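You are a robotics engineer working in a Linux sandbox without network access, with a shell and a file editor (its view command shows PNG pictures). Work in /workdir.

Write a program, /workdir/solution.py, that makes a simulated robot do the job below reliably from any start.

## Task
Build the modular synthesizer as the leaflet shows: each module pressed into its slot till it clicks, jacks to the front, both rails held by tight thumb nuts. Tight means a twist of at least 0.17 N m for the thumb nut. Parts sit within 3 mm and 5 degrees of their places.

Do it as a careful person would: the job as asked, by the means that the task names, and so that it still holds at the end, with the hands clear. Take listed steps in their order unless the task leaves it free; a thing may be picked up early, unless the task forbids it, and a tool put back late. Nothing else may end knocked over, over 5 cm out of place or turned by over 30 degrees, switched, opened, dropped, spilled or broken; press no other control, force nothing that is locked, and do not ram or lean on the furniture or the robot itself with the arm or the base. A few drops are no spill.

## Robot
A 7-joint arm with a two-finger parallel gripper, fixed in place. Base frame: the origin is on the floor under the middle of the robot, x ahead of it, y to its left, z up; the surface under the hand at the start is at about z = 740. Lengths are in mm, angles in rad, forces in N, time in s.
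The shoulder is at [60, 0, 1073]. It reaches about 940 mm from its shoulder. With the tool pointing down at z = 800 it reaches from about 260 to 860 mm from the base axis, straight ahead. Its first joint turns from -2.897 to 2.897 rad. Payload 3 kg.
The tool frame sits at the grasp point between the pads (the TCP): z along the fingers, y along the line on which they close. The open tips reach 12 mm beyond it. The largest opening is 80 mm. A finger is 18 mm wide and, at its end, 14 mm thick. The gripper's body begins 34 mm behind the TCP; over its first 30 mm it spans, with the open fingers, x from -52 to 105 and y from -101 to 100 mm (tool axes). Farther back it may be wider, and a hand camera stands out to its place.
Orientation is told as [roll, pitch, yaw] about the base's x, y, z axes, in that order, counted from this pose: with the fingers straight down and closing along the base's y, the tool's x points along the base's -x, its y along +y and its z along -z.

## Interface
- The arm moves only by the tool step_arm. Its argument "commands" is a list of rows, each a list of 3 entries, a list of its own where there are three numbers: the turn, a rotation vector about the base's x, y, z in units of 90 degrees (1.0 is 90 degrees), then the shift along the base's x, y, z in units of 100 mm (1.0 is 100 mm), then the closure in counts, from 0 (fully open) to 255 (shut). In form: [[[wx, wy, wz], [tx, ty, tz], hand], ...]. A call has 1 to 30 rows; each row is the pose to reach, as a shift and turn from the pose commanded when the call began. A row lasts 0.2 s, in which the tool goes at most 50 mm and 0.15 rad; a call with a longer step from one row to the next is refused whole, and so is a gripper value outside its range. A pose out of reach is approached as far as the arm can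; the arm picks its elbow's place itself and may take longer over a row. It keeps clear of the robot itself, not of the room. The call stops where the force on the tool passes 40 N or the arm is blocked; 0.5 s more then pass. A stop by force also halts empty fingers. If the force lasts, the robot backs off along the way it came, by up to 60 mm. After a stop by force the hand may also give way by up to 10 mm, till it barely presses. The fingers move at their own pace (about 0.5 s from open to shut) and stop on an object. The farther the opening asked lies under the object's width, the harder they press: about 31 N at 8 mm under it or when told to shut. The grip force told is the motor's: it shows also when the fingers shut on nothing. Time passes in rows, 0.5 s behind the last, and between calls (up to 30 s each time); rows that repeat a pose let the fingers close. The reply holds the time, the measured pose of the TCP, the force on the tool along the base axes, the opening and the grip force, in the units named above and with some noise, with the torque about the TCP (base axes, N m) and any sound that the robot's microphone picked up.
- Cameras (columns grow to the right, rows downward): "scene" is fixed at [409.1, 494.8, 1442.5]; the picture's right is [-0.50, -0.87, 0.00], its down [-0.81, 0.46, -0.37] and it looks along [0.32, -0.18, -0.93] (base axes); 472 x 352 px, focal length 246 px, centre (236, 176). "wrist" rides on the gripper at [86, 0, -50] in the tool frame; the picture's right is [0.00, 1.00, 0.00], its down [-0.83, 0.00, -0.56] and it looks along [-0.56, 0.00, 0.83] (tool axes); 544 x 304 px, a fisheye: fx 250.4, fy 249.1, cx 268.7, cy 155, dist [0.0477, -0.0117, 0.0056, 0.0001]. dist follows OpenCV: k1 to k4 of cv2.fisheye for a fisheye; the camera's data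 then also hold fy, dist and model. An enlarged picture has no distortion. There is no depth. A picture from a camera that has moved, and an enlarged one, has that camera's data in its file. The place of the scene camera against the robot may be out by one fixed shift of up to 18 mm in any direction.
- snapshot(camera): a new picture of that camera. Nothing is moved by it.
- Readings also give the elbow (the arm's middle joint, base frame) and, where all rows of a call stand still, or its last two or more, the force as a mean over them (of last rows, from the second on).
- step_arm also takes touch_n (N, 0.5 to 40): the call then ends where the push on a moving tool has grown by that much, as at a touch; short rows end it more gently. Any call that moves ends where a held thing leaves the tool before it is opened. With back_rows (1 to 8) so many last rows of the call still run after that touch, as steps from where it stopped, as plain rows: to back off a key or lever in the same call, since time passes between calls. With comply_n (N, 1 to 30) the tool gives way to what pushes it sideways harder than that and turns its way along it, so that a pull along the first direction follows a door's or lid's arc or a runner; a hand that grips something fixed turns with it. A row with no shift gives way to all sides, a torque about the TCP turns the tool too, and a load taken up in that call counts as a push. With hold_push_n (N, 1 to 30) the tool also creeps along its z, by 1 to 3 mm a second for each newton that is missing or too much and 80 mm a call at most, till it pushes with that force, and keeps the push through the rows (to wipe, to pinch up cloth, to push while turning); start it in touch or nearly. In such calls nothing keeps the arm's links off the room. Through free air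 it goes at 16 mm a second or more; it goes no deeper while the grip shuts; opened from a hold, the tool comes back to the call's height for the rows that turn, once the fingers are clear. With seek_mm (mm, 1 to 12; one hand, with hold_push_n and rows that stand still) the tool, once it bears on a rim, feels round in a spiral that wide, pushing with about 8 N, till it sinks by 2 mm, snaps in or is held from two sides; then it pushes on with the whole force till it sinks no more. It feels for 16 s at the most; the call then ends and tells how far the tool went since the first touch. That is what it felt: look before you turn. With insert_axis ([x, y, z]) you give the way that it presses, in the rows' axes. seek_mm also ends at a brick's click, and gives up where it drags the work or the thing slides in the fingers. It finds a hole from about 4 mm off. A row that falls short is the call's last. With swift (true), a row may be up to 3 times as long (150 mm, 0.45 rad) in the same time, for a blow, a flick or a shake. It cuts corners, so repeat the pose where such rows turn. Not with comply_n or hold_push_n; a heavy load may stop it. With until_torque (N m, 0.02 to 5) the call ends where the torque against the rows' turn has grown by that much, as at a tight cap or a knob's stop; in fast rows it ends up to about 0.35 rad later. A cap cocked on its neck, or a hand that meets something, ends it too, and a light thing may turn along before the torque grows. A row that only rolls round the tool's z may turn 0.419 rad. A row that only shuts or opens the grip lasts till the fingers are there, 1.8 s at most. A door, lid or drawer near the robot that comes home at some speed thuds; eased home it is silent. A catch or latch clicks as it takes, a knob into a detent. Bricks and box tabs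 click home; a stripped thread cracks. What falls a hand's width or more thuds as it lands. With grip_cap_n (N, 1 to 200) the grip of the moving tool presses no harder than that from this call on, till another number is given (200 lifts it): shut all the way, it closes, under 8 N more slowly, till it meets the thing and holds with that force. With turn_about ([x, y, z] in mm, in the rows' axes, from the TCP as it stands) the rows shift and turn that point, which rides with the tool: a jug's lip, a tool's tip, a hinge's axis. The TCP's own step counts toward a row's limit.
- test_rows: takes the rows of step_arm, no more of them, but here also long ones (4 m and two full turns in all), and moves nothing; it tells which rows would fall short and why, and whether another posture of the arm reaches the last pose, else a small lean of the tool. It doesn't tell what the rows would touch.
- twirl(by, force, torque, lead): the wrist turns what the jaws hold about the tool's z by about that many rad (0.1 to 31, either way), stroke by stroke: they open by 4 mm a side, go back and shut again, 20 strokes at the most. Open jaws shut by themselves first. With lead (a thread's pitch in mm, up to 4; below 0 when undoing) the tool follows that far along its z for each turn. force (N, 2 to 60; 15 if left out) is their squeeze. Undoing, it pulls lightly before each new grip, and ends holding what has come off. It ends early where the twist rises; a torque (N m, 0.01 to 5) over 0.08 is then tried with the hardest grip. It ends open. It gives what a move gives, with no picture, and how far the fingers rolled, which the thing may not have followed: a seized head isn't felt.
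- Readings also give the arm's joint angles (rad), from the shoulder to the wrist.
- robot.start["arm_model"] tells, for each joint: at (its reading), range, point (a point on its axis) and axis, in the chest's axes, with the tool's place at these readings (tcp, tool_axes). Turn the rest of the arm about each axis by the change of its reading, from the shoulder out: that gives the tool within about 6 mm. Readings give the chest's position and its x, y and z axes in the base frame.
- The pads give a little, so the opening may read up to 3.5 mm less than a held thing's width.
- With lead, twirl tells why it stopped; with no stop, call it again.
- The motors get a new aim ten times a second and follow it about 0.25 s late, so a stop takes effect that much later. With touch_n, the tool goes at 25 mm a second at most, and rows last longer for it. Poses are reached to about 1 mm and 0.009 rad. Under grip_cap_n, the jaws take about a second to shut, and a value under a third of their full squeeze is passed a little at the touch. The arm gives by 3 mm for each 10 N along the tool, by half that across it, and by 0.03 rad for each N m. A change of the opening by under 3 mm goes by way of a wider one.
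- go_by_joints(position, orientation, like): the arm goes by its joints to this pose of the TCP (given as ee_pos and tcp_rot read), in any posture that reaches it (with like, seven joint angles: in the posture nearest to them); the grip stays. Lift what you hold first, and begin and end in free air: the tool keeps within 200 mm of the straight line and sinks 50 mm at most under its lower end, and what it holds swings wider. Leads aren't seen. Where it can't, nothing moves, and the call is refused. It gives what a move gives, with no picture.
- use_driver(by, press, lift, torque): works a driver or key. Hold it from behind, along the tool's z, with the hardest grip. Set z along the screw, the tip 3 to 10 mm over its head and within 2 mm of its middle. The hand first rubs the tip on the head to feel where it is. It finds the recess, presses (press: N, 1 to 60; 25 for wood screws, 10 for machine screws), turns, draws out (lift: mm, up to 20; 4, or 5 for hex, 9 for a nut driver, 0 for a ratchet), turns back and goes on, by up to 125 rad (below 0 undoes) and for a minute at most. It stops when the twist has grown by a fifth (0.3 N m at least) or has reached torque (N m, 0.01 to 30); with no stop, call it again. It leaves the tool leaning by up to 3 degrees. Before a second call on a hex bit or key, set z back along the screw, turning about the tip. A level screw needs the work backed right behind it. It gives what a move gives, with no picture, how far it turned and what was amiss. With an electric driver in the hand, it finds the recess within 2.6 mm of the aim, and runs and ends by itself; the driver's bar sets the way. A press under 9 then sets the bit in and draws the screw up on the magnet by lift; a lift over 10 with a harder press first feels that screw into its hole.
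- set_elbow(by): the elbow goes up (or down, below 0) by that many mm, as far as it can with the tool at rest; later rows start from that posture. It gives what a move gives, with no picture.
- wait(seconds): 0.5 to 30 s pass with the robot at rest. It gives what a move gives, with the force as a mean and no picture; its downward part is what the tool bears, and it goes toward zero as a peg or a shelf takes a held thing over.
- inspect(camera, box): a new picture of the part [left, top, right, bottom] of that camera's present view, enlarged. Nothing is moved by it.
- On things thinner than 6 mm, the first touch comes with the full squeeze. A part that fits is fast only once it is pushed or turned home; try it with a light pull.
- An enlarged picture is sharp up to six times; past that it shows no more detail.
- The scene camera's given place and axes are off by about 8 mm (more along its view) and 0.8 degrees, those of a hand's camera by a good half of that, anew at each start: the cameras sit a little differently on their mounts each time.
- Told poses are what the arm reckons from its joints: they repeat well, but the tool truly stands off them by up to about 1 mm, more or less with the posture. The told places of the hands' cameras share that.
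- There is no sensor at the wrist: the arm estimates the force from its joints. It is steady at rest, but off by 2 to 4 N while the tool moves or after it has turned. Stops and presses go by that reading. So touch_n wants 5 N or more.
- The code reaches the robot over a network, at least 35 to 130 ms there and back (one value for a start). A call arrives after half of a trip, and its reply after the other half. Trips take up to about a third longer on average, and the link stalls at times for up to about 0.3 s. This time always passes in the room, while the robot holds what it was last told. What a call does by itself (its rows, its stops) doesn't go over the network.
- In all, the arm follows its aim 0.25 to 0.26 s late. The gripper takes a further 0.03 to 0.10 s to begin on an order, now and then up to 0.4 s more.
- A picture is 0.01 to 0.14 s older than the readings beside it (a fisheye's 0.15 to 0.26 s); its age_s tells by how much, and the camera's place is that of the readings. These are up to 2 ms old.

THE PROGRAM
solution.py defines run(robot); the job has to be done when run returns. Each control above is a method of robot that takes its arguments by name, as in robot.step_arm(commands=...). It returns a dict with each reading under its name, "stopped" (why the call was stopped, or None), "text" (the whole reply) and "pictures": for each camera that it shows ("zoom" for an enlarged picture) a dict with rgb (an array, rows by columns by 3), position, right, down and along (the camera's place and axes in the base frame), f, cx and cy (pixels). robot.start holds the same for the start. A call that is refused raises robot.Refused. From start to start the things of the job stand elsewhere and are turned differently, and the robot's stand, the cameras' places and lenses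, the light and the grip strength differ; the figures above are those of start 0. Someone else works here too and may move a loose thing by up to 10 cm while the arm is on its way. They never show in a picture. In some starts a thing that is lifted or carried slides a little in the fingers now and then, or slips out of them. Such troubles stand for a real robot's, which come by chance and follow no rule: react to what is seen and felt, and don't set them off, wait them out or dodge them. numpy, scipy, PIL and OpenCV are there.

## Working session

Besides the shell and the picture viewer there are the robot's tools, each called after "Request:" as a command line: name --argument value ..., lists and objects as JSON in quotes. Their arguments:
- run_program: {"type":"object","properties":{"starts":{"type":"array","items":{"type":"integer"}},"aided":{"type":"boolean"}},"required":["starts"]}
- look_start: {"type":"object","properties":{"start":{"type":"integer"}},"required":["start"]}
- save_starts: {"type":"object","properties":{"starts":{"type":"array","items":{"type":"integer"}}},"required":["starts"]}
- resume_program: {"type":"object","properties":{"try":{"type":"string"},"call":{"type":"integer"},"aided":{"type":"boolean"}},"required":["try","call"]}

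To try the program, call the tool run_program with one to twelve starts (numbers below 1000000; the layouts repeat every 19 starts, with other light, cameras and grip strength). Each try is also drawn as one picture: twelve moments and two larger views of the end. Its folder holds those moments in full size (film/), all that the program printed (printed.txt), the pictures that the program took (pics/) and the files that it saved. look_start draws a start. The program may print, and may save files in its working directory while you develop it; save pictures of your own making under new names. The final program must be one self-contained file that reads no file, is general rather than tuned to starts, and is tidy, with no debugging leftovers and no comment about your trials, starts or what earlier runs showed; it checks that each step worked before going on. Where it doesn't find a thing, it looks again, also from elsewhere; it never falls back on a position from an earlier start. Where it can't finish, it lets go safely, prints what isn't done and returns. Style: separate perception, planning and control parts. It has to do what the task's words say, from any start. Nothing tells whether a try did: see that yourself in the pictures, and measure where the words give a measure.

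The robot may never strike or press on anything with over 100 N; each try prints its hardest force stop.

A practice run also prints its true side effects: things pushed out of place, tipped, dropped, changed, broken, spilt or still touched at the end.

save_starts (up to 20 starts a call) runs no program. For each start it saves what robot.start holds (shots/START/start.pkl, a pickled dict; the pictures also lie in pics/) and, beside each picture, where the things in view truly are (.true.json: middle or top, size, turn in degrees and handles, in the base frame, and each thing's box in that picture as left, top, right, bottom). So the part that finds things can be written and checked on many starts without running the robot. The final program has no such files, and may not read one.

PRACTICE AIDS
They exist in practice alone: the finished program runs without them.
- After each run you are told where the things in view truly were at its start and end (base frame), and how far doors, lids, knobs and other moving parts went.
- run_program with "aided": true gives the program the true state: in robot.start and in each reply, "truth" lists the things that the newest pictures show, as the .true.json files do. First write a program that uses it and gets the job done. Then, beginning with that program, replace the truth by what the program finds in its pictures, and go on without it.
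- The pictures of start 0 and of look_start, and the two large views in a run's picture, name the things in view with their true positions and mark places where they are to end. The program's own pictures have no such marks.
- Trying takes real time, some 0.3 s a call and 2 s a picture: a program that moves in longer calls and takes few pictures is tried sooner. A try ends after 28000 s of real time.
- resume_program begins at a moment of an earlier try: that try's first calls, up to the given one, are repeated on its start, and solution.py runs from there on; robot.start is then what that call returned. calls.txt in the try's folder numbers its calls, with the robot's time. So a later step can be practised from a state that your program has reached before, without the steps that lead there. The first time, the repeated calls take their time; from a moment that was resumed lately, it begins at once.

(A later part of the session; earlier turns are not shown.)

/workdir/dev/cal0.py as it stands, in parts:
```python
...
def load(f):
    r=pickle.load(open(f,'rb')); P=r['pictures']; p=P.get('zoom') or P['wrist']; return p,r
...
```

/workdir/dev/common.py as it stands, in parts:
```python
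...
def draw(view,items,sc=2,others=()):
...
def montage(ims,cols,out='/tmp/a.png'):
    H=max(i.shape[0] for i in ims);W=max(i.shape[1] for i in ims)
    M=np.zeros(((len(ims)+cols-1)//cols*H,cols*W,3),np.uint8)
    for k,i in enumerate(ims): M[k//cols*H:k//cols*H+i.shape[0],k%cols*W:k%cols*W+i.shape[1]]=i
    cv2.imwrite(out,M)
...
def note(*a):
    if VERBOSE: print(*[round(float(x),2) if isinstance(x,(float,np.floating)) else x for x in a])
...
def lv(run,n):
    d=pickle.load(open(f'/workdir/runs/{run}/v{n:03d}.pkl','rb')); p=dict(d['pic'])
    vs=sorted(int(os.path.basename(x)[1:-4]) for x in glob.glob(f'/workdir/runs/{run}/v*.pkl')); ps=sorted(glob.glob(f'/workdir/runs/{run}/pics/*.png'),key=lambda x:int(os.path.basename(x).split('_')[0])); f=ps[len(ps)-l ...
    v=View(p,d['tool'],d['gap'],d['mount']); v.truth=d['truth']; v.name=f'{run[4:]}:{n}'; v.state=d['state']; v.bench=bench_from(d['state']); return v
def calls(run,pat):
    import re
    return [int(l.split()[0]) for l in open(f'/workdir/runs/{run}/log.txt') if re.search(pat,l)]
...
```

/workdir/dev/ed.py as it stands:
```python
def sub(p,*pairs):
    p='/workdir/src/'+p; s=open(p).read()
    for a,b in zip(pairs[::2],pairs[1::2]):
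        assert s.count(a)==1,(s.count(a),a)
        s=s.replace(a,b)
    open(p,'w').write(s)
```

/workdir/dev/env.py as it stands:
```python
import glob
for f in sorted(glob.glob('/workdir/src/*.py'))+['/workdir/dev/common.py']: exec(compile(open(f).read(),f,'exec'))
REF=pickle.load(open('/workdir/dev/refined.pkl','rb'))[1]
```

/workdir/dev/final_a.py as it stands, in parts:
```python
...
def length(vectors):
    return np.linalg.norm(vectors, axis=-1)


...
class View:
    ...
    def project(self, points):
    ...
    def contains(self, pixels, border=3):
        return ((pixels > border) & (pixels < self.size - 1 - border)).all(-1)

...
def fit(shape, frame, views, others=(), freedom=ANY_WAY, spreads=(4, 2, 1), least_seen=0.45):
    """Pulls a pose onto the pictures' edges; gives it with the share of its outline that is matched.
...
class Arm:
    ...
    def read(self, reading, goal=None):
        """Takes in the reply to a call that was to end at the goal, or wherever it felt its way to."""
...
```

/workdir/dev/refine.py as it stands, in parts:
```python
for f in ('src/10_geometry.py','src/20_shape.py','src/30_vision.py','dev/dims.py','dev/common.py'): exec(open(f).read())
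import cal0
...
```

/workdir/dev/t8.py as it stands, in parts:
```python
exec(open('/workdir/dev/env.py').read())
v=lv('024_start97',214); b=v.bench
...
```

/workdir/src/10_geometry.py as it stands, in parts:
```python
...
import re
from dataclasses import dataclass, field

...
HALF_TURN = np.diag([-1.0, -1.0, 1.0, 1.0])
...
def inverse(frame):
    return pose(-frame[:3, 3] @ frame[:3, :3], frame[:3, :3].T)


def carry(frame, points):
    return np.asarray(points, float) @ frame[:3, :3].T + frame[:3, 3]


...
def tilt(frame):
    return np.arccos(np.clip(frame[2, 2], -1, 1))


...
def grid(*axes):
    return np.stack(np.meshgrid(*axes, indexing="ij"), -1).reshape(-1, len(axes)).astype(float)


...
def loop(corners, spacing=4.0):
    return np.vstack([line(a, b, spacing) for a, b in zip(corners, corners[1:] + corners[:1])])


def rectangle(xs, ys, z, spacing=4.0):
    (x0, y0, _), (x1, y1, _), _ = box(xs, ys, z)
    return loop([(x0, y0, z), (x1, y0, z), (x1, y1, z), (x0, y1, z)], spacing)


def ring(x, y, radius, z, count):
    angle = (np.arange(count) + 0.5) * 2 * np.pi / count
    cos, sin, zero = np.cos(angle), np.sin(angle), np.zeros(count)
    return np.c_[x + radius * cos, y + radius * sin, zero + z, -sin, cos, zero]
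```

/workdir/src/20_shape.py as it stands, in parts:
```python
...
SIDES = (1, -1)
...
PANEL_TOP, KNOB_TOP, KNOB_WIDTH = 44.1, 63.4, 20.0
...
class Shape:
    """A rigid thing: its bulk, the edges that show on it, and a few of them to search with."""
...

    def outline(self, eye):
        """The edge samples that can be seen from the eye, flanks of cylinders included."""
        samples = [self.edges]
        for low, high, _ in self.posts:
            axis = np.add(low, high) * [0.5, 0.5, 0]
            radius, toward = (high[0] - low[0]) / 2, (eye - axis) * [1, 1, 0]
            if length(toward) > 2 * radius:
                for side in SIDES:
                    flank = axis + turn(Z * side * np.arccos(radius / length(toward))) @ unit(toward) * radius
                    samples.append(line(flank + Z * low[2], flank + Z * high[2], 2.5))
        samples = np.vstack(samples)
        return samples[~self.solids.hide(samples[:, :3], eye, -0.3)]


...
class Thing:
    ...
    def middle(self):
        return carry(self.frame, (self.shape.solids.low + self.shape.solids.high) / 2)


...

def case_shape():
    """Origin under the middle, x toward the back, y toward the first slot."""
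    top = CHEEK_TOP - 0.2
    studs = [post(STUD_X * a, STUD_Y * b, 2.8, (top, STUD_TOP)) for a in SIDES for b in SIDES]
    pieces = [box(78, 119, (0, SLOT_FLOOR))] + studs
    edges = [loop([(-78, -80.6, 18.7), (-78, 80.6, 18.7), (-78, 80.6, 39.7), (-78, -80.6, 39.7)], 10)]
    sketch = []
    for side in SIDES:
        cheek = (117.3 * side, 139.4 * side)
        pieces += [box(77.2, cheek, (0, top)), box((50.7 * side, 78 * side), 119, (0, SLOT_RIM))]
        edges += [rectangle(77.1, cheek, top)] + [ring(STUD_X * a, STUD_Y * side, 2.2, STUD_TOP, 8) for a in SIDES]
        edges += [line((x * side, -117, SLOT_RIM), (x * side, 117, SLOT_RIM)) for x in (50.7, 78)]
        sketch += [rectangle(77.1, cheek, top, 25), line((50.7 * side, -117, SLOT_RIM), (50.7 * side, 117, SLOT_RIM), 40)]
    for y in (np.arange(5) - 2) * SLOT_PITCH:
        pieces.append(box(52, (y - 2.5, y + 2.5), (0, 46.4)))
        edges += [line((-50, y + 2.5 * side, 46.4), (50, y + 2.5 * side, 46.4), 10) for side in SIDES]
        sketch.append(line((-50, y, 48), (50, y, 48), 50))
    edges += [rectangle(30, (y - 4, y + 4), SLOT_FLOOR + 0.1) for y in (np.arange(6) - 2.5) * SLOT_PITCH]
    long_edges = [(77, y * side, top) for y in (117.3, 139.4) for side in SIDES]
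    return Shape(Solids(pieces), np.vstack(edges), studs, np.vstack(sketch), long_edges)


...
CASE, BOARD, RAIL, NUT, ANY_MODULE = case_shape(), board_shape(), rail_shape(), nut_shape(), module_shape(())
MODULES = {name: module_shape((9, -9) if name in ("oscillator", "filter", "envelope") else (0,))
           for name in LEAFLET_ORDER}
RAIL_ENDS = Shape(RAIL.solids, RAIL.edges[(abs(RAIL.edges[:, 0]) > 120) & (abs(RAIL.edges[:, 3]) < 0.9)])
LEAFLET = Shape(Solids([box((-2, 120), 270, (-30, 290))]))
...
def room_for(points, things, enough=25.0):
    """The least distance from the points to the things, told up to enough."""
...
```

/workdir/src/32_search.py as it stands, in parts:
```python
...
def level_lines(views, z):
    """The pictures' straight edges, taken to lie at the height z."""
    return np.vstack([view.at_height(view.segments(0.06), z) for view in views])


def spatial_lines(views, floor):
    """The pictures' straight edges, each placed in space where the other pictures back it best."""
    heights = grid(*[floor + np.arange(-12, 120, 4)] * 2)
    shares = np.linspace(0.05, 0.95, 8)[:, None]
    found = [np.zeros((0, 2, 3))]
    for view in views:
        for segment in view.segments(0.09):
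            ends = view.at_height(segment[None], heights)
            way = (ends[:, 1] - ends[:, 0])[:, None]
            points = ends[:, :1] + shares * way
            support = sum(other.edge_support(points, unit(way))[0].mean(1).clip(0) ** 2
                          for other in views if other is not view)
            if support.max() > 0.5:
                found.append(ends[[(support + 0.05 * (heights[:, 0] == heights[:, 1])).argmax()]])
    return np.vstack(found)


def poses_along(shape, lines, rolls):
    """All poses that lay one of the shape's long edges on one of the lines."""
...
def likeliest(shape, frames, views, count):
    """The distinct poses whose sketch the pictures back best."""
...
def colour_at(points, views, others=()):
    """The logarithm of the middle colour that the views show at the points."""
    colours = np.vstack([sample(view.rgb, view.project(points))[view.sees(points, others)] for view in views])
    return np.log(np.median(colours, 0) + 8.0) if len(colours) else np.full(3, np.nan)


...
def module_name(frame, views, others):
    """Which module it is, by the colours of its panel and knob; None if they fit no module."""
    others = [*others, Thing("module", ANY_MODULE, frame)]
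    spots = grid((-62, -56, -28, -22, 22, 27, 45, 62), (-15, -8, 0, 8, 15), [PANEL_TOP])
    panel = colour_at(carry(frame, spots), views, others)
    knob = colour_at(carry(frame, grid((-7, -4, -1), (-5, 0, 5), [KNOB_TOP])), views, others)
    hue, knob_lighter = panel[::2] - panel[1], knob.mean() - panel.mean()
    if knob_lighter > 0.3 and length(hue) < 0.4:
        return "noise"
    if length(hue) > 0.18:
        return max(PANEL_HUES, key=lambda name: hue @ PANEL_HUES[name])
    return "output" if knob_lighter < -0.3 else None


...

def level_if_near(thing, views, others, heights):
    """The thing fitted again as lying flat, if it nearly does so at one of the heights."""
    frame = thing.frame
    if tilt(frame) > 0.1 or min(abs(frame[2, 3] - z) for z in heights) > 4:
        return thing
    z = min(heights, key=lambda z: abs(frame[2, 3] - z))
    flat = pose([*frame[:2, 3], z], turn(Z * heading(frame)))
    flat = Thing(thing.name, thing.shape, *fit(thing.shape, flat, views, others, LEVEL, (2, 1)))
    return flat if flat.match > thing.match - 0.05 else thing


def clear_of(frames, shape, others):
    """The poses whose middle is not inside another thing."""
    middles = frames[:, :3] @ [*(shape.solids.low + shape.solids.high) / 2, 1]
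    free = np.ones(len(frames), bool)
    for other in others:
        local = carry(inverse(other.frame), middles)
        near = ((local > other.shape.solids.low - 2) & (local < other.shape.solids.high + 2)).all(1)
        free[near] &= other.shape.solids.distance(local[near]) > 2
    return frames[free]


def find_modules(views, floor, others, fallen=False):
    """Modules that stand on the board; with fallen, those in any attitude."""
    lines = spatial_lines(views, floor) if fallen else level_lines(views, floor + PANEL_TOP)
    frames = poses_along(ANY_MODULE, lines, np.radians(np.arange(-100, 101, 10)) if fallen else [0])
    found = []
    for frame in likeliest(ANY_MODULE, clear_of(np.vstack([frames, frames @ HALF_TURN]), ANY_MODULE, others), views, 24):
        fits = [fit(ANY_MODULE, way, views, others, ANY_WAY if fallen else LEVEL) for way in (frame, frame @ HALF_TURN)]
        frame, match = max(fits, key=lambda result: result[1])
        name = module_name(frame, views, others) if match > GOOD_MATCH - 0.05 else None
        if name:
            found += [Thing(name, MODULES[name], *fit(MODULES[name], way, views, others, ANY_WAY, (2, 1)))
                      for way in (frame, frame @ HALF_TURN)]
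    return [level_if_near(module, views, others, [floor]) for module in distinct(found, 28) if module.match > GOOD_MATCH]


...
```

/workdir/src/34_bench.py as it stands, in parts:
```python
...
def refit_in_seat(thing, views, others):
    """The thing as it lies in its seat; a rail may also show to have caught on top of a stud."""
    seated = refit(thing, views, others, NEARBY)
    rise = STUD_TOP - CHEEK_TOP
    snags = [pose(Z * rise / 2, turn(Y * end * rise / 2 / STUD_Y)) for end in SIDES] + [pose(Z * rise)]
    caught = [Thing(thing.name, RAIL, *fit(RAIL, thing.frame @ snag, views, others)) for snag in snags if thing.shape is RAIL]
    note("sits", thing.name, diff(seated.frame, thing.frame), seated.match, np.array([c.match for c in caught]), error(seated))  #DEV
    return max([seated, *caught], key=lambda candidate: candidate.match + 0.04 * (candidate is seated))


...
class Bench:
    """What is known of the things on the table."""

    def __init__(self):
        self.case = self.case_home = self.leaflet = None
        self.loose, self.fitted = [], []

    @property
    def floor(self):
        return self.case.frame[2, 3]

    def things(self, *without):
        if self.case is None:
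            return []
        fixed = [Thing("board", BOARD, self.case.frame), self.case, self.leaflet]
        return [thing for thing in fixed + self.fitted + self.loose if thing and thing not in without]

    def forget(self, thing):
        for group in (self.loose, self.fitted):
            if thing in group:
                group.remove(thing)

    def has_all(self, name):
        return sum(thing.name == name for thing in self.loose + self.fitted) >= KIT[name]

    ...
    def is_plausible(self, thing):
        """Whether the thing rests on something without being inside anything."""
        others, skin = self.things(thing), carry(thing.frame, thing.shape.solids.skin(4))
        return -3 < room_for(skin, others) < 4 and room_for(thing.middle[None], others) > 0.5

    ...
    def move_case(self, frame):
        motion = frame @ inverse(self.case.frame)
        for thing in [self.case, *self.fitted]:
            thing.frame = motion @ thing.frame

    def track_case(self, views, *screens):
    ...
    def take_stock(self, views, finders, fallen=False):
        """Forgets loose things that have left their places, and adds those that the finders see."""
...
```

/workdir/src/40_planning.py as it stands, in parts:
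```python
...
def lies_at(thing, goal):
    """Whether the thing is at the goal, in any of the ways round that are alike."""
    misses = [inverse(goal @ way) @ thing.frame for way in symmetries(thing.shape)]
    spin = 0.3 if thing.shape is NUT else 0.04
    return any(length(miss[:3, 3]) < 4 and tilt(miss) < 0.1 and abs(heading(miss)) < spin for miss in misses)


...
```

```bash
cd /workdir && python3 - <<'EOF'
import pickle,numpy as np
for n in (413,812): R=np.array(pickle.load(open(f'runs/029_start100/v{n}.pkl','rb'))['state']['case'][0][1])[:3,:3]; print(n,np.linalg.svd(R)[1])
exec(open('/workdir/dev/ed.py').read())
sub('10_geometry.py','import dataclass, field','import dataclass, field, replace')
sub('34_bench.py','''        for thing in [self.case, *self.fitted]:
            thing.frame = motion @ thing.frame
''','''        self.case.frame = frame
        for thing in self.fitted:
            thing.frame = motion @ thing.frame
''','''    return max([seated, *caught], key=lambda candidate: candidate.match + 0.04 * (candidate is seated))
''','''    caught = [rail for rail in caught if rail.middle[2] > thing.middle[2] + rise / 3]
    return max([seated, *caught], key=lambda candidate: candidate.match)
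''','np.array([c.match for c in caught])','np.array([(c.match, c.middle[2] - thing.middle[2]) for c in caught]).ravel()',
'room_for(thing.middle[None], others) > 0.5','room_for(carry(thing.frame, [thing.shape.core]), others) > 0.5')
sub('20_shape.py','''    def outline(self, eye):''','''    @property
    def middle(self):
        return (self.solids.low + self.solids.high) / 2

    @property
    def core(self):
        """A point in the bulk: near the middle, but off a nut's hole."""
        return self.middle + 8 * X

    def outline(self, eye):''','carry(self.frame, (self.shape.solids.low + self.shape.solids.high) / 2)','carry(self.frame, self.shape.middle)',
'''def case_shape():''','''def tumbled_shape(module):
    """The module's shape with its body in the sketch, for when the panel may face away."""
    sketch = [module.sketch[:32], rectangle(49.5, 16.3, 0, 16)]
    sketch += [loop([(-40, y, 8), (40, y, 8), (40, y, 34), (-40, y, 34)], 16) for y in (16.3, -16.3)]
    return replace(module, sketch=np.vstack(sketch), long_edges=module.long_edges + [(49.5, 16.3 * s, 0) for s in SIDES])


def case_shape():''','RAIL_ENDS = Shape(','TUMBLED_MODULE = tumbled_shape(ANY_MODULE)\nRAIL_ENDS = Shape(')
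sub('32_search.py','''    """The poses whose middle is not inside another thing."""
    middles = frames[:, :3] @ [*(shape.solids.low + shape.solids.high) / 2, 1]
''','''    """The poses whose core is not inside another thing."""
    cores = frames[:, :3] @ [*shape.core, 1]
''','carry(inverse(other.frame), middles)','carry(inverse(other.frame), cores)',
'''    lines = spatial_lines(views, floor) if fallen else level_lines(views, floor + PANEL_TOP)
    frames = poses_along(ANY_MODULE, lines, np.radians(np.arange(-100, 101, 10)) if fallen else [0])
    found = []
    for frame in likeliest(ANY_MODULE, clear_of(np.vstack([frames, frames @ HALF_TURN]), ANY_MODULE, others), views, 24):
''','''    lines = spatial_lines(views, floor) if fallen else level_lines(views, floor + PANEL_TOP)
    frames = poses_along(ANY_MODULE, lines, np.radians(np.arange(-60, 61, 10)) if fallen else [0])
    starts = likeliest(ANY_MODULE, clear_of(np.vstack([frames, frames @ HALF_TURN]), ANY_MODULE, others), views, 24)
    if fallen:
        frames = poses_along(TUMBLED_MODULE, lines, np.radians(np.arange(60, 301, 10)))
        starts += likeliest(TUMBLED_MODULE, clear_of(frames, ANY_MODULE, others), views, 16)
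    found = []
    for frame in starts:
''',
'''    spots = grid((-62, -56, -28, -22, 22, 27, 45, 62), (-15, -8, 0, 8, 15), [PANEL_TOP])
    panel = colour_at(carry(frame, spots), views, others)
    knob = colour_at(carry(frame, grid((-7, -4, -1), (-5, 0, 5), [KNOB_TOP])), views, others)
''','''    on_panel = grid((-62, -56, -28, -22, 22, 27, 45, 62), (-15, -8, 0, 8, 15), (PANEL_TOP, PANEL_TOP - 2.2))
    on_knob = grid((-7, -4, -1), (-5, 0, 5), [KNOB_TOP]) if tilt(frame) < 0.7 else ring(0, 0, 10, KNOB_TOP - 4, 24)[:, :3]
    panel, knob = (colour_at(carry(frame, spots), views, others) for spots in (on_panel, on_knob))
    if tilt(frame) > 0.7: note("colours", tilt(frame), panel, knob, colour_at(carry(frame, grid((-45, 0, 45), (-16.3, 0, 16.3), (0, 4))), views, others))  #DEV
''')
sub('40_planning.py','tilt(miss) < 0.1 and','tilt(miss) < 0.25 and')
EOF
cat > dev/t_fallen.py <<'EOF'
exec(open('/workdir/dev/env.py').read())
ims=[]
for R,key,ns in (('029_start97','osc',None),('029_start98','noise',(70,73,76,79)),('029_start99','osc',(42,45,48,51)),('029_start101','noise',(111,114,117,120)),('029_start102','osc',(42,45,48,51))):
    allv=sorted(int(os.path.basename(x)[1:-4]) for x in glob.glob(f'runs/{R}/v*.pkl'))
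    if ns is None:
        n=[c for c in calls(R,'found osc.*True') if c>50][0]; ns=allv[allv.index(n)-3:allv.index(n)+1]
    vs=[lv(R,n) for n in ns]; b=vs[0].bench; print(R,ns,[(t['name'][:5],t['centre'],t['tilt']) for t in vs[-1].truth if 'module' in t['name'] and t.get('tilt',0)>3])
    t=time.time(); b.take_stock(vs,[find_modules],True); print('time',time.time()-t)
    ims+=[draw(v,[(t.shape,t.frame) for t in b.loose if t.name in MODULES and tilt(t.frame)>.05],.55) for v in (vs[0],vs[2])]
montage(ims[::2]+ims[1::2],5)
EOF
python3 dev/t_fallen.py
```

```text
413 [1.         0.99999554 0.99999554]
812 [0.99885169 0.99692    0.99691145]
029_start97 [141, 144, 147, 150] [('oscil', [506.0, -6.0, 762.0], 112)]
colours 1.11 [4.13 4.17 4.33] [nan nan nan] [4.74 4.83 5.  ]
colours 1.24 [4.32 4.36 4.49] [4.88 4.93 5.06] [4.8  4.88 5.07]
colours 1.24 [4.33 4.37 4.51] [4.88 4.93 5.06] [4.8  4.88 5.06]
colours 0.94 [5.04 4.93 4.75] [4.68 4.74 4.86] [nan nan nan]
colours 1.28 [4.04 3.96 4.01] [nan nan nan] [nan nan nan]
colours 1.05 [4.09 4.16 4.32] [nan nan nan] [4.53 4.58 4.71]
colours 1.08 [4.62 4.66 4.72] [4.83 4.91 5.05] [4.2  4.27 4.44]
colours 1.17 [4.64 4.5  4.36] [4.77 4.84 5.01] [4.82 4.91 5.09]
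colours 1.25 [4.39 4.49 4.57] [5.06 5.1  5.21] [4.78 4.86 5.04]
colours 1.0 [4.97 4.93 4.74] [4.89 4.93 5.05] [4.46 4.53 4.69]
colours 1.46 [nan nan nan] [4.74 4.8  4.96] [nan nan nan]
colours 1.17 [4.54 4.44 4.3 ] [4.77 4.84 5.02] [4.82 4.92 5.1 ]
colours 1.07 [3.89 3.93 4.11] [4.83 4.9  5.06] [4.09 4.14 4.3 ]
colours 1.14 [4.54 4.58 4.71] [4.97 5.02 5.14] [4.77 4.83 5.02]
colours 1.1 [4.28 4.36 4.47] [4.83 4.89 5.03] [4.37 4.39 4.5 ]
colours 1.16 [4.69 4.73 4.73] [4.85 4.91 5.05] [3.76 3.87 4.08]
colours 1.11 [4.14 4.18 4.33] [nan nan nan] [4.73 4.83 5.  ]
colours 1.96 [4.59 3.9  4.01] [3.62 3.71 3.83] [4.82 4.88 5.  ]
colours 1.96 [4.58 3.89 4.01] [3.62 3.71 3.82] [4.82 4.88 5.  ]
colours 2.67 [4.62 4.62 4.58] [nan nan nan] [4.48 4.5  4.58]
colours 2.66 [4.56 4.55 4.52] [nan nan nan] [4.48 4.52 4.58]
colours 1.97 [4.48 4.09 4.18] [3.93 3.95 4.06] [4.95 5.   5.11]
colours 2.67 [5.   5.05 5.16] [nan nan nan] [4.74 4.89 4.91]
colours 1.96 [4.59 3.9  4.  ] [3.62 3.71 3.83] [4.83 4.88 5.01]
colours 2.65 [4.81 4.8  4.74] [nan nan nan] [4.58 4.6  4.62]
colours 2.66 [4.78 4.77 4.73] [nan nan nan] [4.58 4.6  4.61]
colours 1.96 [4.59 3.91 4.01] [3.62 3.71 3.83] [4.82 4.88 5.  ]
colours 1.9 [4.85 4.06 4.13] [3.64 3.71 3.86] [4.74 4.78 4.91]
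found oscillator [506.67  -5.54 761.31] 1.96 0.51 True
found noise [582.61 143.38 758.22] 1.15 0.48 False
found filter [526.   122.42 727.47] 1.2 0.46 False
found noise [507.2  134.8  775.05] 1.17 0.45 False
found noise [582.6  101.18 759.17] 1.11 0.44 False
time 12.044511318206787
029_start98 (70, 73, 76, 79) [('noise', [578.0, 662.0, 762.0], 115)]
colours 1.55 [5.14 5.12 5.16] [nan nan nan] [5.28 5.25 5.26]
colours 1.53 [5.11 5.11 5.15] [4.91 4.85 4.84] [5.23 5.19 5.2 ]
colours 1.2 [3.4  3.4  3.47] [3.85 3.89 4.06] [4.15 4.14 4.2 ]
colours 0.93 [4.47 4.5  4.65] [nan nan nan] [nan nan nan]
colours 0.71 [nan nan nan] [nan nan nan] [nan nan nan]
colours 1.05 [3.76 3.74 3.81] [3.98 3.99 4.13] [4.14 4.14 4.2 ]
colours 0.88 [4.8  4.73 4.74] [nan nan nan] [nan nan nan]
colours 0.86 [5.02 5.   5.02] [5.28 5.25 5.26] [nan nan nan]
colours 0.88 [4.37 4.34 4.36] [5.3  5.27 5.28] [nan nan nan]
colours 1.13 [3.4  3.4  3.53] [3.93 3.95 4.11] [4.14 4.15 4.22]
colours 1.97 [3.22 3.22 3.3 ] [4.55 4.5  4.47] [4.26 4.28 4.39]
colours 1.97 [3.22 3.22 3.3 ] [4.55 4.5  4.47] [4.26 4.28 4.39]
colours 1.97 [3.22 3.22 3.3 ] [4.55 4.5  4.47] [4.26 4.28 4.38]
colours 1.97 [3.22 3.22 3.3 ] [4.55 4.49 4.47] [4.27 4.29 4.39]
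colours 2.71 [nan nan nan] [nan nan nan] [3.85 4.14 3.99]
colours 1.02 [5.26 5.23 5.25] [5.32 5.29 5.3 ] [nan nan nan]
found noise [577.99 661.92 760.11] 1.97 0.6 True
found noise [727.8  263.75 761.69] 0.88 0.52 False
time 18.262648105621338
029_start99 (42, 45, 48, 51) [('oscil', [663.0, 116.0, 819.0], 127)]
colours 1.19 [4.08 4.16 4.34] [5.13 5.15 5.2 ] [nan nan nan]
colours 0.82 [5.07 5.08 5.14] [4.39 4.26 4.3 ] [nan nan nan]
colours 3.02 [4.57 4.6  4.76] [nan nan nan] [4.49 4.54 4.68]
colours 3.02 [4.58 4.59 4.72] [nan nan nan] [4.53 4.51 4.65]
colours 2.94 [4.48 4.54 4.69] [nan nan nan] [4.57 4.6  4.77]
colours 3.02 [4.57 4.61 4.74] [nan nan nan] [4.47 4.52 4.67]
found noise [796.44  87.04 744.37] 1.15 0.49 False
time 21.916181325912476
029_start101 (111, 114, 117, 120) [('noise', [588.0, 570.0, 772.0], 86)]
colours 0.96 [4.47 4.48 4.57] [nan nan nan] [nan nan nan]
colours 1.45 [5.25 5.22 5.24] [nan nan nan] [5.39 5.37 5.39]
colours 1.32 [3.74 3.75 3.88] [4.84 4.81 4.81] [4.3  4.3  4.41]
colours 1.32 [3.85 3.85 3.95] [4.84 4.8  4.8 ] [4.3  4.3  4.41]
colours 1.08 [4.28 4.3  4.36] [nan nan nan] [nan nan nan]
colours 0.97 [4.33 4.37 4.49] [nan nan nan] [nan nan nan]
colours 1.32 [3.85 3.85 3.95] [4.84 4.8  4.8 ] [4.32 4.3  4.41]
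colours 0.87 [4.86 4.85 4.87] [nan nan nan] [nan nan nan]
colours 1.48 [3.51 3.56 3.65] [4.99 4.95 4.91] [4.3  4.32 4.41]
colours 3.01 [4.8  4.82 4.92] [nan nan nan] [4.6  4.62 4.71]
colours 2.99 [4.87 4.88 4.95] [nan nan nan] [4.62 4.64 4.74]
colours 1.32 [3.85 3.85 3.95] [4.84 4.8  4.81] [4.3  4.3  4.41]
colours 3.0 [4.85 4.87 4.95] [nan nan nan] [4.64 4.66 4.73]
colours 1.48 [3.51 3.56 3.65] [4.99 4.95 4.91] [4.3  4.32 4.41]
colours 2.48 [4.54 4.59 4.73] [nan nan nan] [4.42 4.47 4.61]
colours 2.09 [4.94 4.95 5.05] [nan nan nan] [nan nan nan]
found noise [587.81 572.42 769.49] 1.48 0.59 True
time 17.795267581939697
029_start102 (42, 45, 48, 51) [('oscil', [634.0, -120.0, 772.0], 86), ('outpu', [630.0, -64.0, 784.0], 59)]
colours 1.05 [5.12 5.08 4.98] [3.99 3.95 3.91] [4.37 4.36 4.35]
colours 1.05 [5.12 5.08 4.98] [3.99 3.95 3.91] [4.37 4.36 4.35]
colours 0.93 [5.47 5.42 5.33] [nan nan nan] [4.69 4.71 4.74]
colours 1.05 [5.12 5.08 4.98] [3.97 3.95 3.91] [4.37 4.36 4.35]
colours 0.9 [3.78 3.42 2.71] [4.53 4.23 3.51] [nan nan nan]
colours 1.24 [4.57 4.56 4.56] [4.94 4.68 4.34] [nan nan nan]
colours 1.42 [4.53 4.3  4.28] [3.47 3.53 3.43] [4.17 4.14 4.11]
colours 1.52 [4.7  4.3  4.24] [3.56 3.56 3.5 ] [4.28 4.25 4.11]
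colours 1.05 [5.12 5.08 4.98] [3.99 3.95 3.91] [4.37 4.36 4.35]
colours 2.46 [nan nan nan] [nan nan nan] [5.33 5.28 5.18]
colours 2.47 [nan nan nan] [nan nan nan] [5.33 5.28 5.19]
colours 2.47 [5.19 5.14 5.04] [nan nan nan] [nan nan nan]
colours 3.05 [4.97 4.95 4.89] [nan nan nan] [4.74 4.73 4.72]
colours 3.06 [4.97 4.95 4.92] [nan nan nan] [4.69 4.68 4.66]
colours 2.37 [5.21 5.   4.71] [nan nan nan] [4.37 4.26 3.87]
colours 2.53 [nan nan nan] [nan nan nan] [nan nan nan]
colours 2.06 [4.5  4.52 4.53] [4.74 4.74 4.76] [5.49 5.43 5.33]
colours 3.01 [5.01 4.99 4.97] [nan nan nan] [4.84 4.83 4.82]
colours 2.32 [5.36 5.3  5.2 ] [nan nan nan] [5.39 5.34 5.24]
colours 2.98 [4.98 4.95 4.89] [nan nan nan] [4.73 4.71 4.69]
colours 2.34 [5.04 4.79 4.47] [nan nan nan] [4.43 4.22 3.85]
colours 3.0 [5.01 4.96 4.89] [nan nan nan] [4.77 4.76 4.74]
colours 3.02 [4.96 4.94 4.91] [nan nan nan] [4.69 4.67 4.66]
found oscillator [ 632.93 -118.76  774.09] 1.52 0.6 True
found output [628.97 -63.57 785.14] 1.05 0.58 True
found filter [ 758.71 -277.25  737.65] 2.3 0.5 False
found filter [ 810.64 -265.22  736.86] 1.03 0.45 False
time 23.632739782333374
```

View /tmp/a.png

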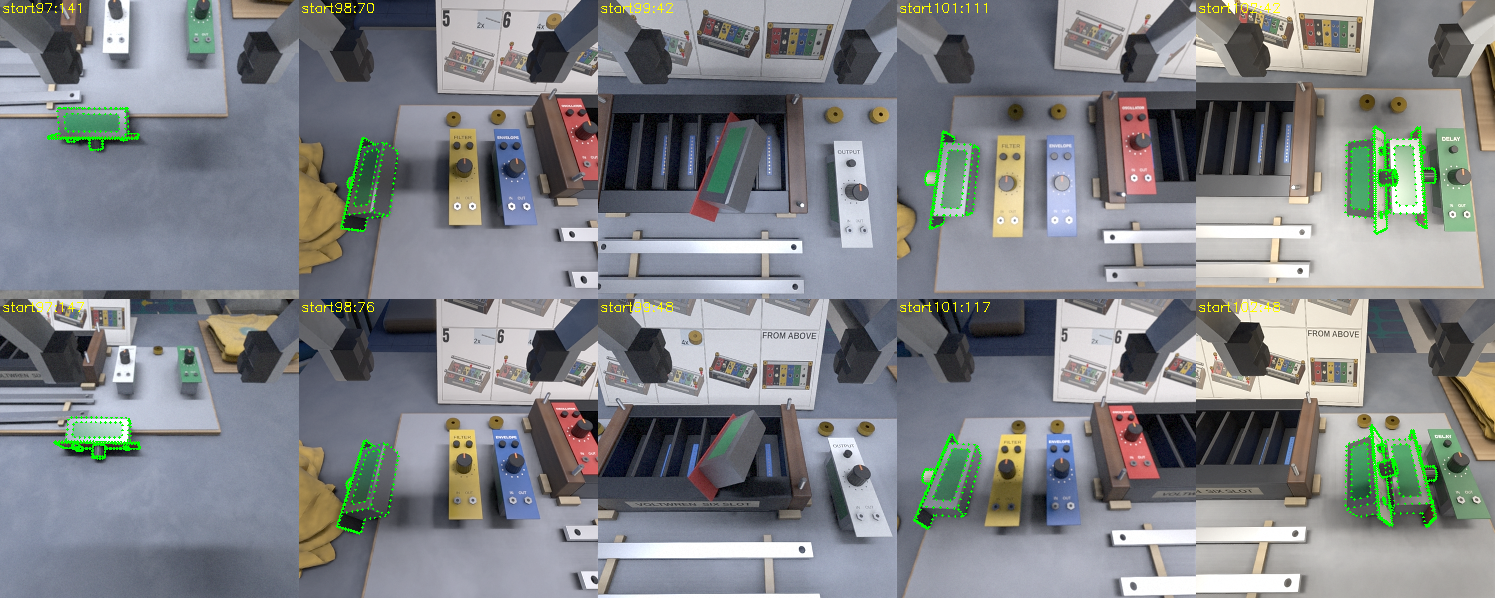

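```bash
cd /workdir && cat > /tmp/t.py <<'EOF'
exec(open('/workdir/dev/env.py').read())
vs=[lv('029_start99',n) for n in (42,45,48,51)]; b=vs[0].bench
L=spatial_lines(vs,b.floor); c=np.array([663,116,819.])
print(len(L))
near=L[(length(L.mean(1)-c)<60)&(L[:,:,2].max(1)>812)]
for l in near: print(l[0],l[1],length(l[1]-l[0]).round())
fr=poses_along(TUMBLED_MODULE,near,np.radians(np.arange(60,301,10)))
for f in likeliest(TUMBLED_MODULE,fr,vs,5):
    g,m=fit(ANY_MODULE,f,vs,b.things()); t=Thing('x',ANY_MODULE,g); print(t.middle,tilt(g),m,len(clear_of(f[None],ANY_MODULE,b.things())),b.is_plausible(t))
fr=poses_along(TUMBLED_MODULE,L,np.radians(np.arange(60,301,10))); print(len(fr)); fr=clear_of(fr,ANY_MODULE,b.things()); print(len(fr))
for f in likeliest(TUMBLED_MODULE,fr,vs,30): print(carry(f,ANY_MODULE.middle),round(tilt(f),1),end=';')
EOF
python3 /tmp/t.py
```

```text
683
[644.24 144.37 833.47] [609.98 153.37 845.47] 37.0
[699.79  70.68 821.47] [713.    87.54 841.47] 29.0
[717.6  122.69 813.47] [692.18 129.48 821.47] 28.0
[676.25 133.29 869.47] [660.83 141.6  833.47] 40.0
[622.31 111.17 865.47] [702.65  87.78 837.47] 88.0
[631.05  90.12 829.47] [610.52  96.32 837.47] 23.0
[621.91 146.84 841.47] [722.4  121.06 797.47] 113.0
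[635.98 136.06 841.47] [684.89 121.21 829.47] 53.0
[714.09  87.43 837.47] [716.93 118.98 813.47] 40.0
[699.3   70.38 821.47] [713.05  87.5  841.47] 30.0
[654.47 149.98 793.47] [632.58 150.08 825.47] 39.0
[671.99 136.99 853.47] [652.81 140.57 837.47] 25.0
[621.16 112.12 857.47] [706.16  86.37 841.47] 90.0
[631.05  90.14 829.47] [609.89  96.56 837.47] 24.0
[714.87 118.59 817.47] [671.38 134.02 817.47] 46.0
[623.34 146.05 837.47] [611.5  128.21 813.47] 32.0
[611.18 151.94 845.47] [633.69 146.78 833.47] 26.0
[670.71 135.17 813.47] [625.79 146.03 837.47] 52.0
[653.56 133.6  841.47] [613.88 151.87 841.47] 44.0
[733.03 117.22 809.47] [685.9  131.66 821.47] 51.0
[698.91  68.24 817.47] [712.62  86.8  837.47] 31.0
[608.28  96.14 837.47] [703.11  70.99 805.47] 103.0
[621.46 112.58 857.47] [670.08  97.92 845.47] 52.0
[671.96  83.59 869.47] [708.83  85.06 837.47] 49.0
[698.92  68.23 817.47] [711.53  85.91 841.47] 32.0
[612.53  94.33 837.47] [684.36  73.89 817.47] 77.0
[708.6   86.44 841.47] [619.22 112.72 865.47] 96.0
[621.45 112.55 857.47] [708.83  85.06 837.47] 94.0
[609.15 140.62 857.47] [632.11 149.24 829.47] 37.0
[665.71 114.09 869.47] [663.93 128.82 845.47] 28.0
[606.51 124.35 825.47] [608.19  97.16 837.47] 30.0
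[650.84 139.42 837.47] [626.49 149.91 837.47] 27.0
[610.38  97.14 833.47] [702.03  69.18 813.47] 98.0
[645.49  84.32 833.47] [644.44  82.38 781.47] 52.0
[674.3  156.51 805.47] [668.37 143.05 849.47] 46.0
[696.18  96.54 841.47] [667.88 107.43 841.47] 30.0
[606.06 125.85 825.47] [608.02  97.64 837.47] 31.0
[720.85 121.49 813.47] [665.35 136.98 829.47] 60.0
[645.48  84.37 833.47] [643.37  82.46 781.47] 52.0
[640.19  61.76 789.47] [641.44  69.81 857.47] 68.0
[625.25 110.3  861.47] [710.    85.62 837.47] 91.0
[643.62  81.04 833.47] [643.4   79.11 781.47] 52.0
[714.34  87.09 837.47] [717.84 109.41 817.47] 30.0
[687.99 129.91 809.47] [609.81 153.65 845.47] 89.0
[610.46 120.45 777.47] [609.03  97.29 837.47] 64.0
[703.92  95.19 837.47] [631.19 115.72 853.47] 77.0
[630.8  117.3  857.47] [632.9  137.12 841.47] 26.0
[706.96 114.49 821.47] [704.81  95.27 837.47] 25.0
[621.82 111.07 861.47] [707.33  86.68 841.47] 91.0
[649.17 132.47 837.47] [706.2  115.22 821.47] 62.0
[621.1  117.33 869.47] [623.01 134.9  849.47] 27.0
[714.34  87.45 837.47] [722.61 115.65 801.47] 46.0
[699.1   71.1  821.47] [713.72  87.6  841.47] 30.0
[695.63 137.68 857.47] [701.64 158.49 841.47] 27.0
[610.52 122.67 769.47] [609.02  97.04 833.47] 69.0
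[621.82 111.09 861.47] [710.24  84.86 837.47] 95.0
[719.13 117.29 805.47] [624.97 146.46 845.47] 106.0
[707.04 114.5  821.47] [704.79  95.71 837.47] 25.0
[708.68  91.07 825.47] [631.61 113.54 845.47] 83.0
[630.54 118.34 861.47] [632.79 136.53 841.47] 27.0
[650.67 106.46 857.47] [621.38 114.11 861.47] 31.0
[681.94 122.59 829.47] [706.25 115.42 821.47] 27.0
[663.55 115.55 820.02] 2.219023864347231 0.5495946734245237 1 True
[703.29 158.83 803.58] 2.4523491002750024 0.2504302965865093 0 False
[678.79 111.05 815.96] 2.2137925875215356 0.41319789365495013 1 False
[590.27 101.23 795.2 ] 2.592692965563201 0.18605403311309324 1 False
[586.32 141.44 774.38] 2.6512231336944954 0.24309656658626427 1 False
919500
589051
[584.06 191.46 777.08] 3.0;[584.1  178.67 777.08] 3.0;[583.86 162.18 773.08] 3.0;[583.23  83.71 777.08] 3.0;[582.58 147.33 765.08] 3.0;[584.16 153.08 777.08] 3.0;[585.25  90.61 784.98] 3.0;[583.8  203.2  773.08] 3.0;[585.25  57.54 784.98] 3.0;[838.08  35.11 799.18] 2.4;[583.46  95.35 773.08] 3.0;[804.13  38.41 788.11] 1.2;[844.65 129.07 809.48] 2.4;[583.79 215.51 773.08] 3.0;[583.08 172.85 763.7 ] 2.9;[585.25  78.21 784.98] 3.0;[582.5  190.66 765.18] 2.9;[583.51  54.43 773.08] 3.0;[833.03  37.21 807.18] 2.4;[583.45 111.72 773.08] 3.0;[845.53 144.63 815.22] 2.4;[815.44  31.18 759.21] 2.1;[586.25 130.08 770.38] 3.0;[854.18 151.63 810.57] 2.1;[583.49  66.7  773.08] 3.0;[583.02 230.14 773.08] 3.0;[804.8   14.68 767.18] 2.4;[583.99 164.15 784.98] 3.0;[841.41 104.04 807.18] 2.4;[813.25  45.25 776.87] 1.2;
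```

```bash
cd /workdir && python3 - <<'EOF'
exec(open('/workdir/dev/ed.py').read())
sub('32_search.py','np.arange(-12, 120, 4)','np.arange(-12, 140, 4)',
'''        starts += likeliest(TUMBLED_MODULE, clear_of(frames, ANY_MODULE, others), views, 16)
''','''        starts += likeliest(TUMBLED_MODULE, clear_of(frames[shows_green_flank(frames, views)], ANY_MODULE, others), views, 16)
''','''def level_if_near(''','''def shows_green_flank(frames, views):
    """For each pose of a module, whether the pictures show the green circuit board on one of its flanks."""
    spots = (frames[:, :3] @ grid((-30, 0, 30), (16.3, -16.3), [21], [1]).T).transpose(0, 2, 1).astype(np.float32)
    votes = np.zeros(spots.shape[:2])
    for view in views:
        red, green, blue = np.log(cv2.blur(view.rgb, (5, 5)) + 8.0).T
        pixels = view.project(spots)
        cells = np.clip(pixels, 0, view.size - 1).astype(int)
        votes += ((green - red > 0.15) & (green > blue))[cells[..., 0], cells[..., 1]] & view.contains(pixels)
    return votes.reshape(-1, 3, 2).sum(1).max(1) > len(views)


def level_if_near(''',
'''    if tilt(frame) > 0.7: note("colours", tilt(frame), panel, knob, colour_at(carry(frame, grid((-45, 0, 45), (-16.3, 0, 16.3), (0, 4))), views, others))  #DEV
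    hue, knob_lighter = panel[::2] - panel[1], knob.mean() - panel.mean()
''','''    hue, knob_lighter = panel[::2] - panel[1], knob.mean() - panel.mean()
    if tilt(frame) > 0.7:
        body = colour_at(carry(frame, grid((-45, 0, 45), (-16.3, 0, 16.3), (0, 4))), views, others)
        hue -= np.nan_to_num(body[::2] - body[1])
        knob_lighter = np.nan_to_num(knob_lighter, nan=np.sign(body.mean() - panel.mean() - 0.5))
''',
'''    if tilt(frame) > 0.1 or min(abs(frame[2, 3] - z) for z in heights) > 4:
''','''    most_tilt, allowance = (0.5, 0.2) if thing.shape is RAIL else (0.1, 0.05)
    if tilt(frame) > most_tilt or min(abs(frame[2, 3] - z) for z in heights) > 4:
''','flat.match > thing.match - 0.05','flat.match > thing.match - allowance')
EOF
python3 dev/t_fallen.py
```

```text
029_start97 [141, 144, 147, 150] [('oscil', [506.0, -6.0, 762.0], 112)]
found output [596.52  98.96 740.99] 0.99 0.57 False
found oscillator [506.67  -5.54 761.31] 1.96 0.51 True
found noise [545.01  92.62 742.15] 1.11 0.5 False
found noise [582.61 143.38 758.22] 1.15 0.48 False
found filter [526.   122.42 727.47] 1.2 0.46 False
found noise [507.2  134.8  775.05] 1.17 0.45 False
time 15.61826205253601
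029_start98 (70, 73, 76, 79) [('noise', [578.0, 662.0, 762.0], 115)]
found noise [577.78 661.52 760.96] 2.06 0.62 True
found noise [727.8  263.75 761.69] 0.88 0.52 False
time 16.55854868888855
029_start99 (42, 45, 48, 51) [('oscil', [663.0, 116.0, 819.0], 127)]
found oscillator [663.54 115.56 820.01] 2.22 0.55 True
found noise [796.44  87.04 744.37] 1.15 0.49 False
time 21.248184204101562
029_start101 (111, 114, 117, 120) [('noise', [588.0, 570.0, 772.0], 86)]
found noise [587.81 572.42 769.49] 1.48 0.59 True
time 16.39115262031555
029_start102 (42, 45, 48, 51) [('oscil', [634.0, -120.0, 772.0], 86), ('outpu', [630.0, -64.0, 784.0], 59)]
found oscillator [ 632.93 -118.76  774.09] 1.52 0.6 True
found output [628.97 -63.57 785.14] 1.05 0.58 True
found filter [ 810.64 -265.22  736.86] 1.03 0.45 False
time 21.338109970092773
```

```bash
cd /workdir && for s in 97 101 102; do grep 'confirm' runs/029_start$s/log.txt | tail -n +3 | sed 's/  */ /g' | cut -c1-150 | head -7; done
```

```text
162 t259 confirm oscillator [506.51 -5.77 761.11] [-0.07 -0.23 -0.39 -0.46 0.39 -0.2 ] 0.6 | err [ 0.51 0.23 -0.89] yaw 179.0 tilt 112
1342 t2388 confirm oscillator [506.55 -5.81 761.44] [ 0.24 -0.05 -1.25 -0.39 1.17 -0.12] 0.57 | err [ 0.55 0.19 -0.56] yaw 179.0 tilt 112
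64 t75 confirm oscillator [506.8 45.06 784. ] [-0.38 0.1 -0.83 0. 0. 0.14] 0.64 | err [-0.2 1.06 -2. ] yaw -84.0 tilt 0
93 t109 confirm noise [579.51 540.77 784.31] [ 0.09 -0.65 0.32 0. 0. -0.05] 0.65 | err [-0.49 0.77 -1.69] yaw -90.0 tilt 0
222 t336 confirm noise [587.78 570.76 771.08] [-1.03 0.1 0.74 -0.61 -0.12 -0.06] 0.54 | err [-0.22 0.76 -0.92] yaw -92.0 tilt 86
303 t456 confirm noise [588.02 570.95 770.8 ] [ 0.82 0.21 -1.53 -0.63 0.7 0.07] 0.55 | err [ 0.02 0.95 -1.2 ] yaw -92.0 tilt 86
357 t538 confirm noise [588.42 571.18 770.13] [ -0.28 -0.8 -0.17 -6.03 -179.26 -14.27] 0.52 | err [ 0.42 1.18 -1.87] yaw -92.0 tilt 86
381 t570 confirm noise [587.83 570.77 771.17] [-0.2 -0.64 2.27 -1.7 0.73 -0.18] 0.53 | err [-0.17 0.77 -0.83] yaw -92.0 tilt 86
683 t1103 confirm noise [588.1 571.12 770.17] [ 0.13 -0.69 -1.95 5.63 178.32 13.81] 0.51 | err [ 0.1 1.12 -1.83] yaw -92.0 tilt 86
129 t203 confirm oscillator [ 633.21 -119.73 773.01] [ 0.51 -0.28 -1.07 -0.87 0.25 -0.11] 0.61 | err [-0.79 0.27 1.01] yaw -90.0 tilt 86
156 t255 confirm oscillator [ 633.48 -119.76 772.6 ] [ 0.71 -0.15 -1.22 -0.66 0.01 -0.13] 0.64 | err [-0.52 0.24 0.6 ] yaw -90.0 tilt 86
183 t307 confirm oscillator [ 633.16 -119.88 773.13] [ 0.31 -0.51 -1.32 -1.9 0.3 -0.06] 0.63 | err [-0.84 0.12 1.13] yaw -90.0 tilt 86
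219 t371 confirm oscillator [ 633.31 -119.74 773.2 ] [ 0.61 -0.28 -0.16 -0.64 0.3 -0.11] 0.62 | err [-0.69 0.26 1.2 ] yaw -90.0 tilt 86
247 t420 confirm oscillator [ 633.39 -119.64 773.02] [ 0.57 -0.33 -0.57 -0.57 0.28 -0.11] 0.59 | err [-0.61 0.36 1.02] yaw -90.0 tilt 86
274 t474 confirm oscillator [ 633.19 -119.84 773.24] [ 0.36 -0.41 -0.99 -1.16 -0.02 -0.1 ] 0.63 | err [-0.81 0.16 1.24] yaw -90.0 tilt 86
310 t541 confirm oscillator [ 633.26 -119.72 773.97] [ 0.48 -0.41 -0.7 -1.55 0.22 -0.23] 0.59 | err [-0.74 0.28 1.97] yaw -90.0 tilt 86
```

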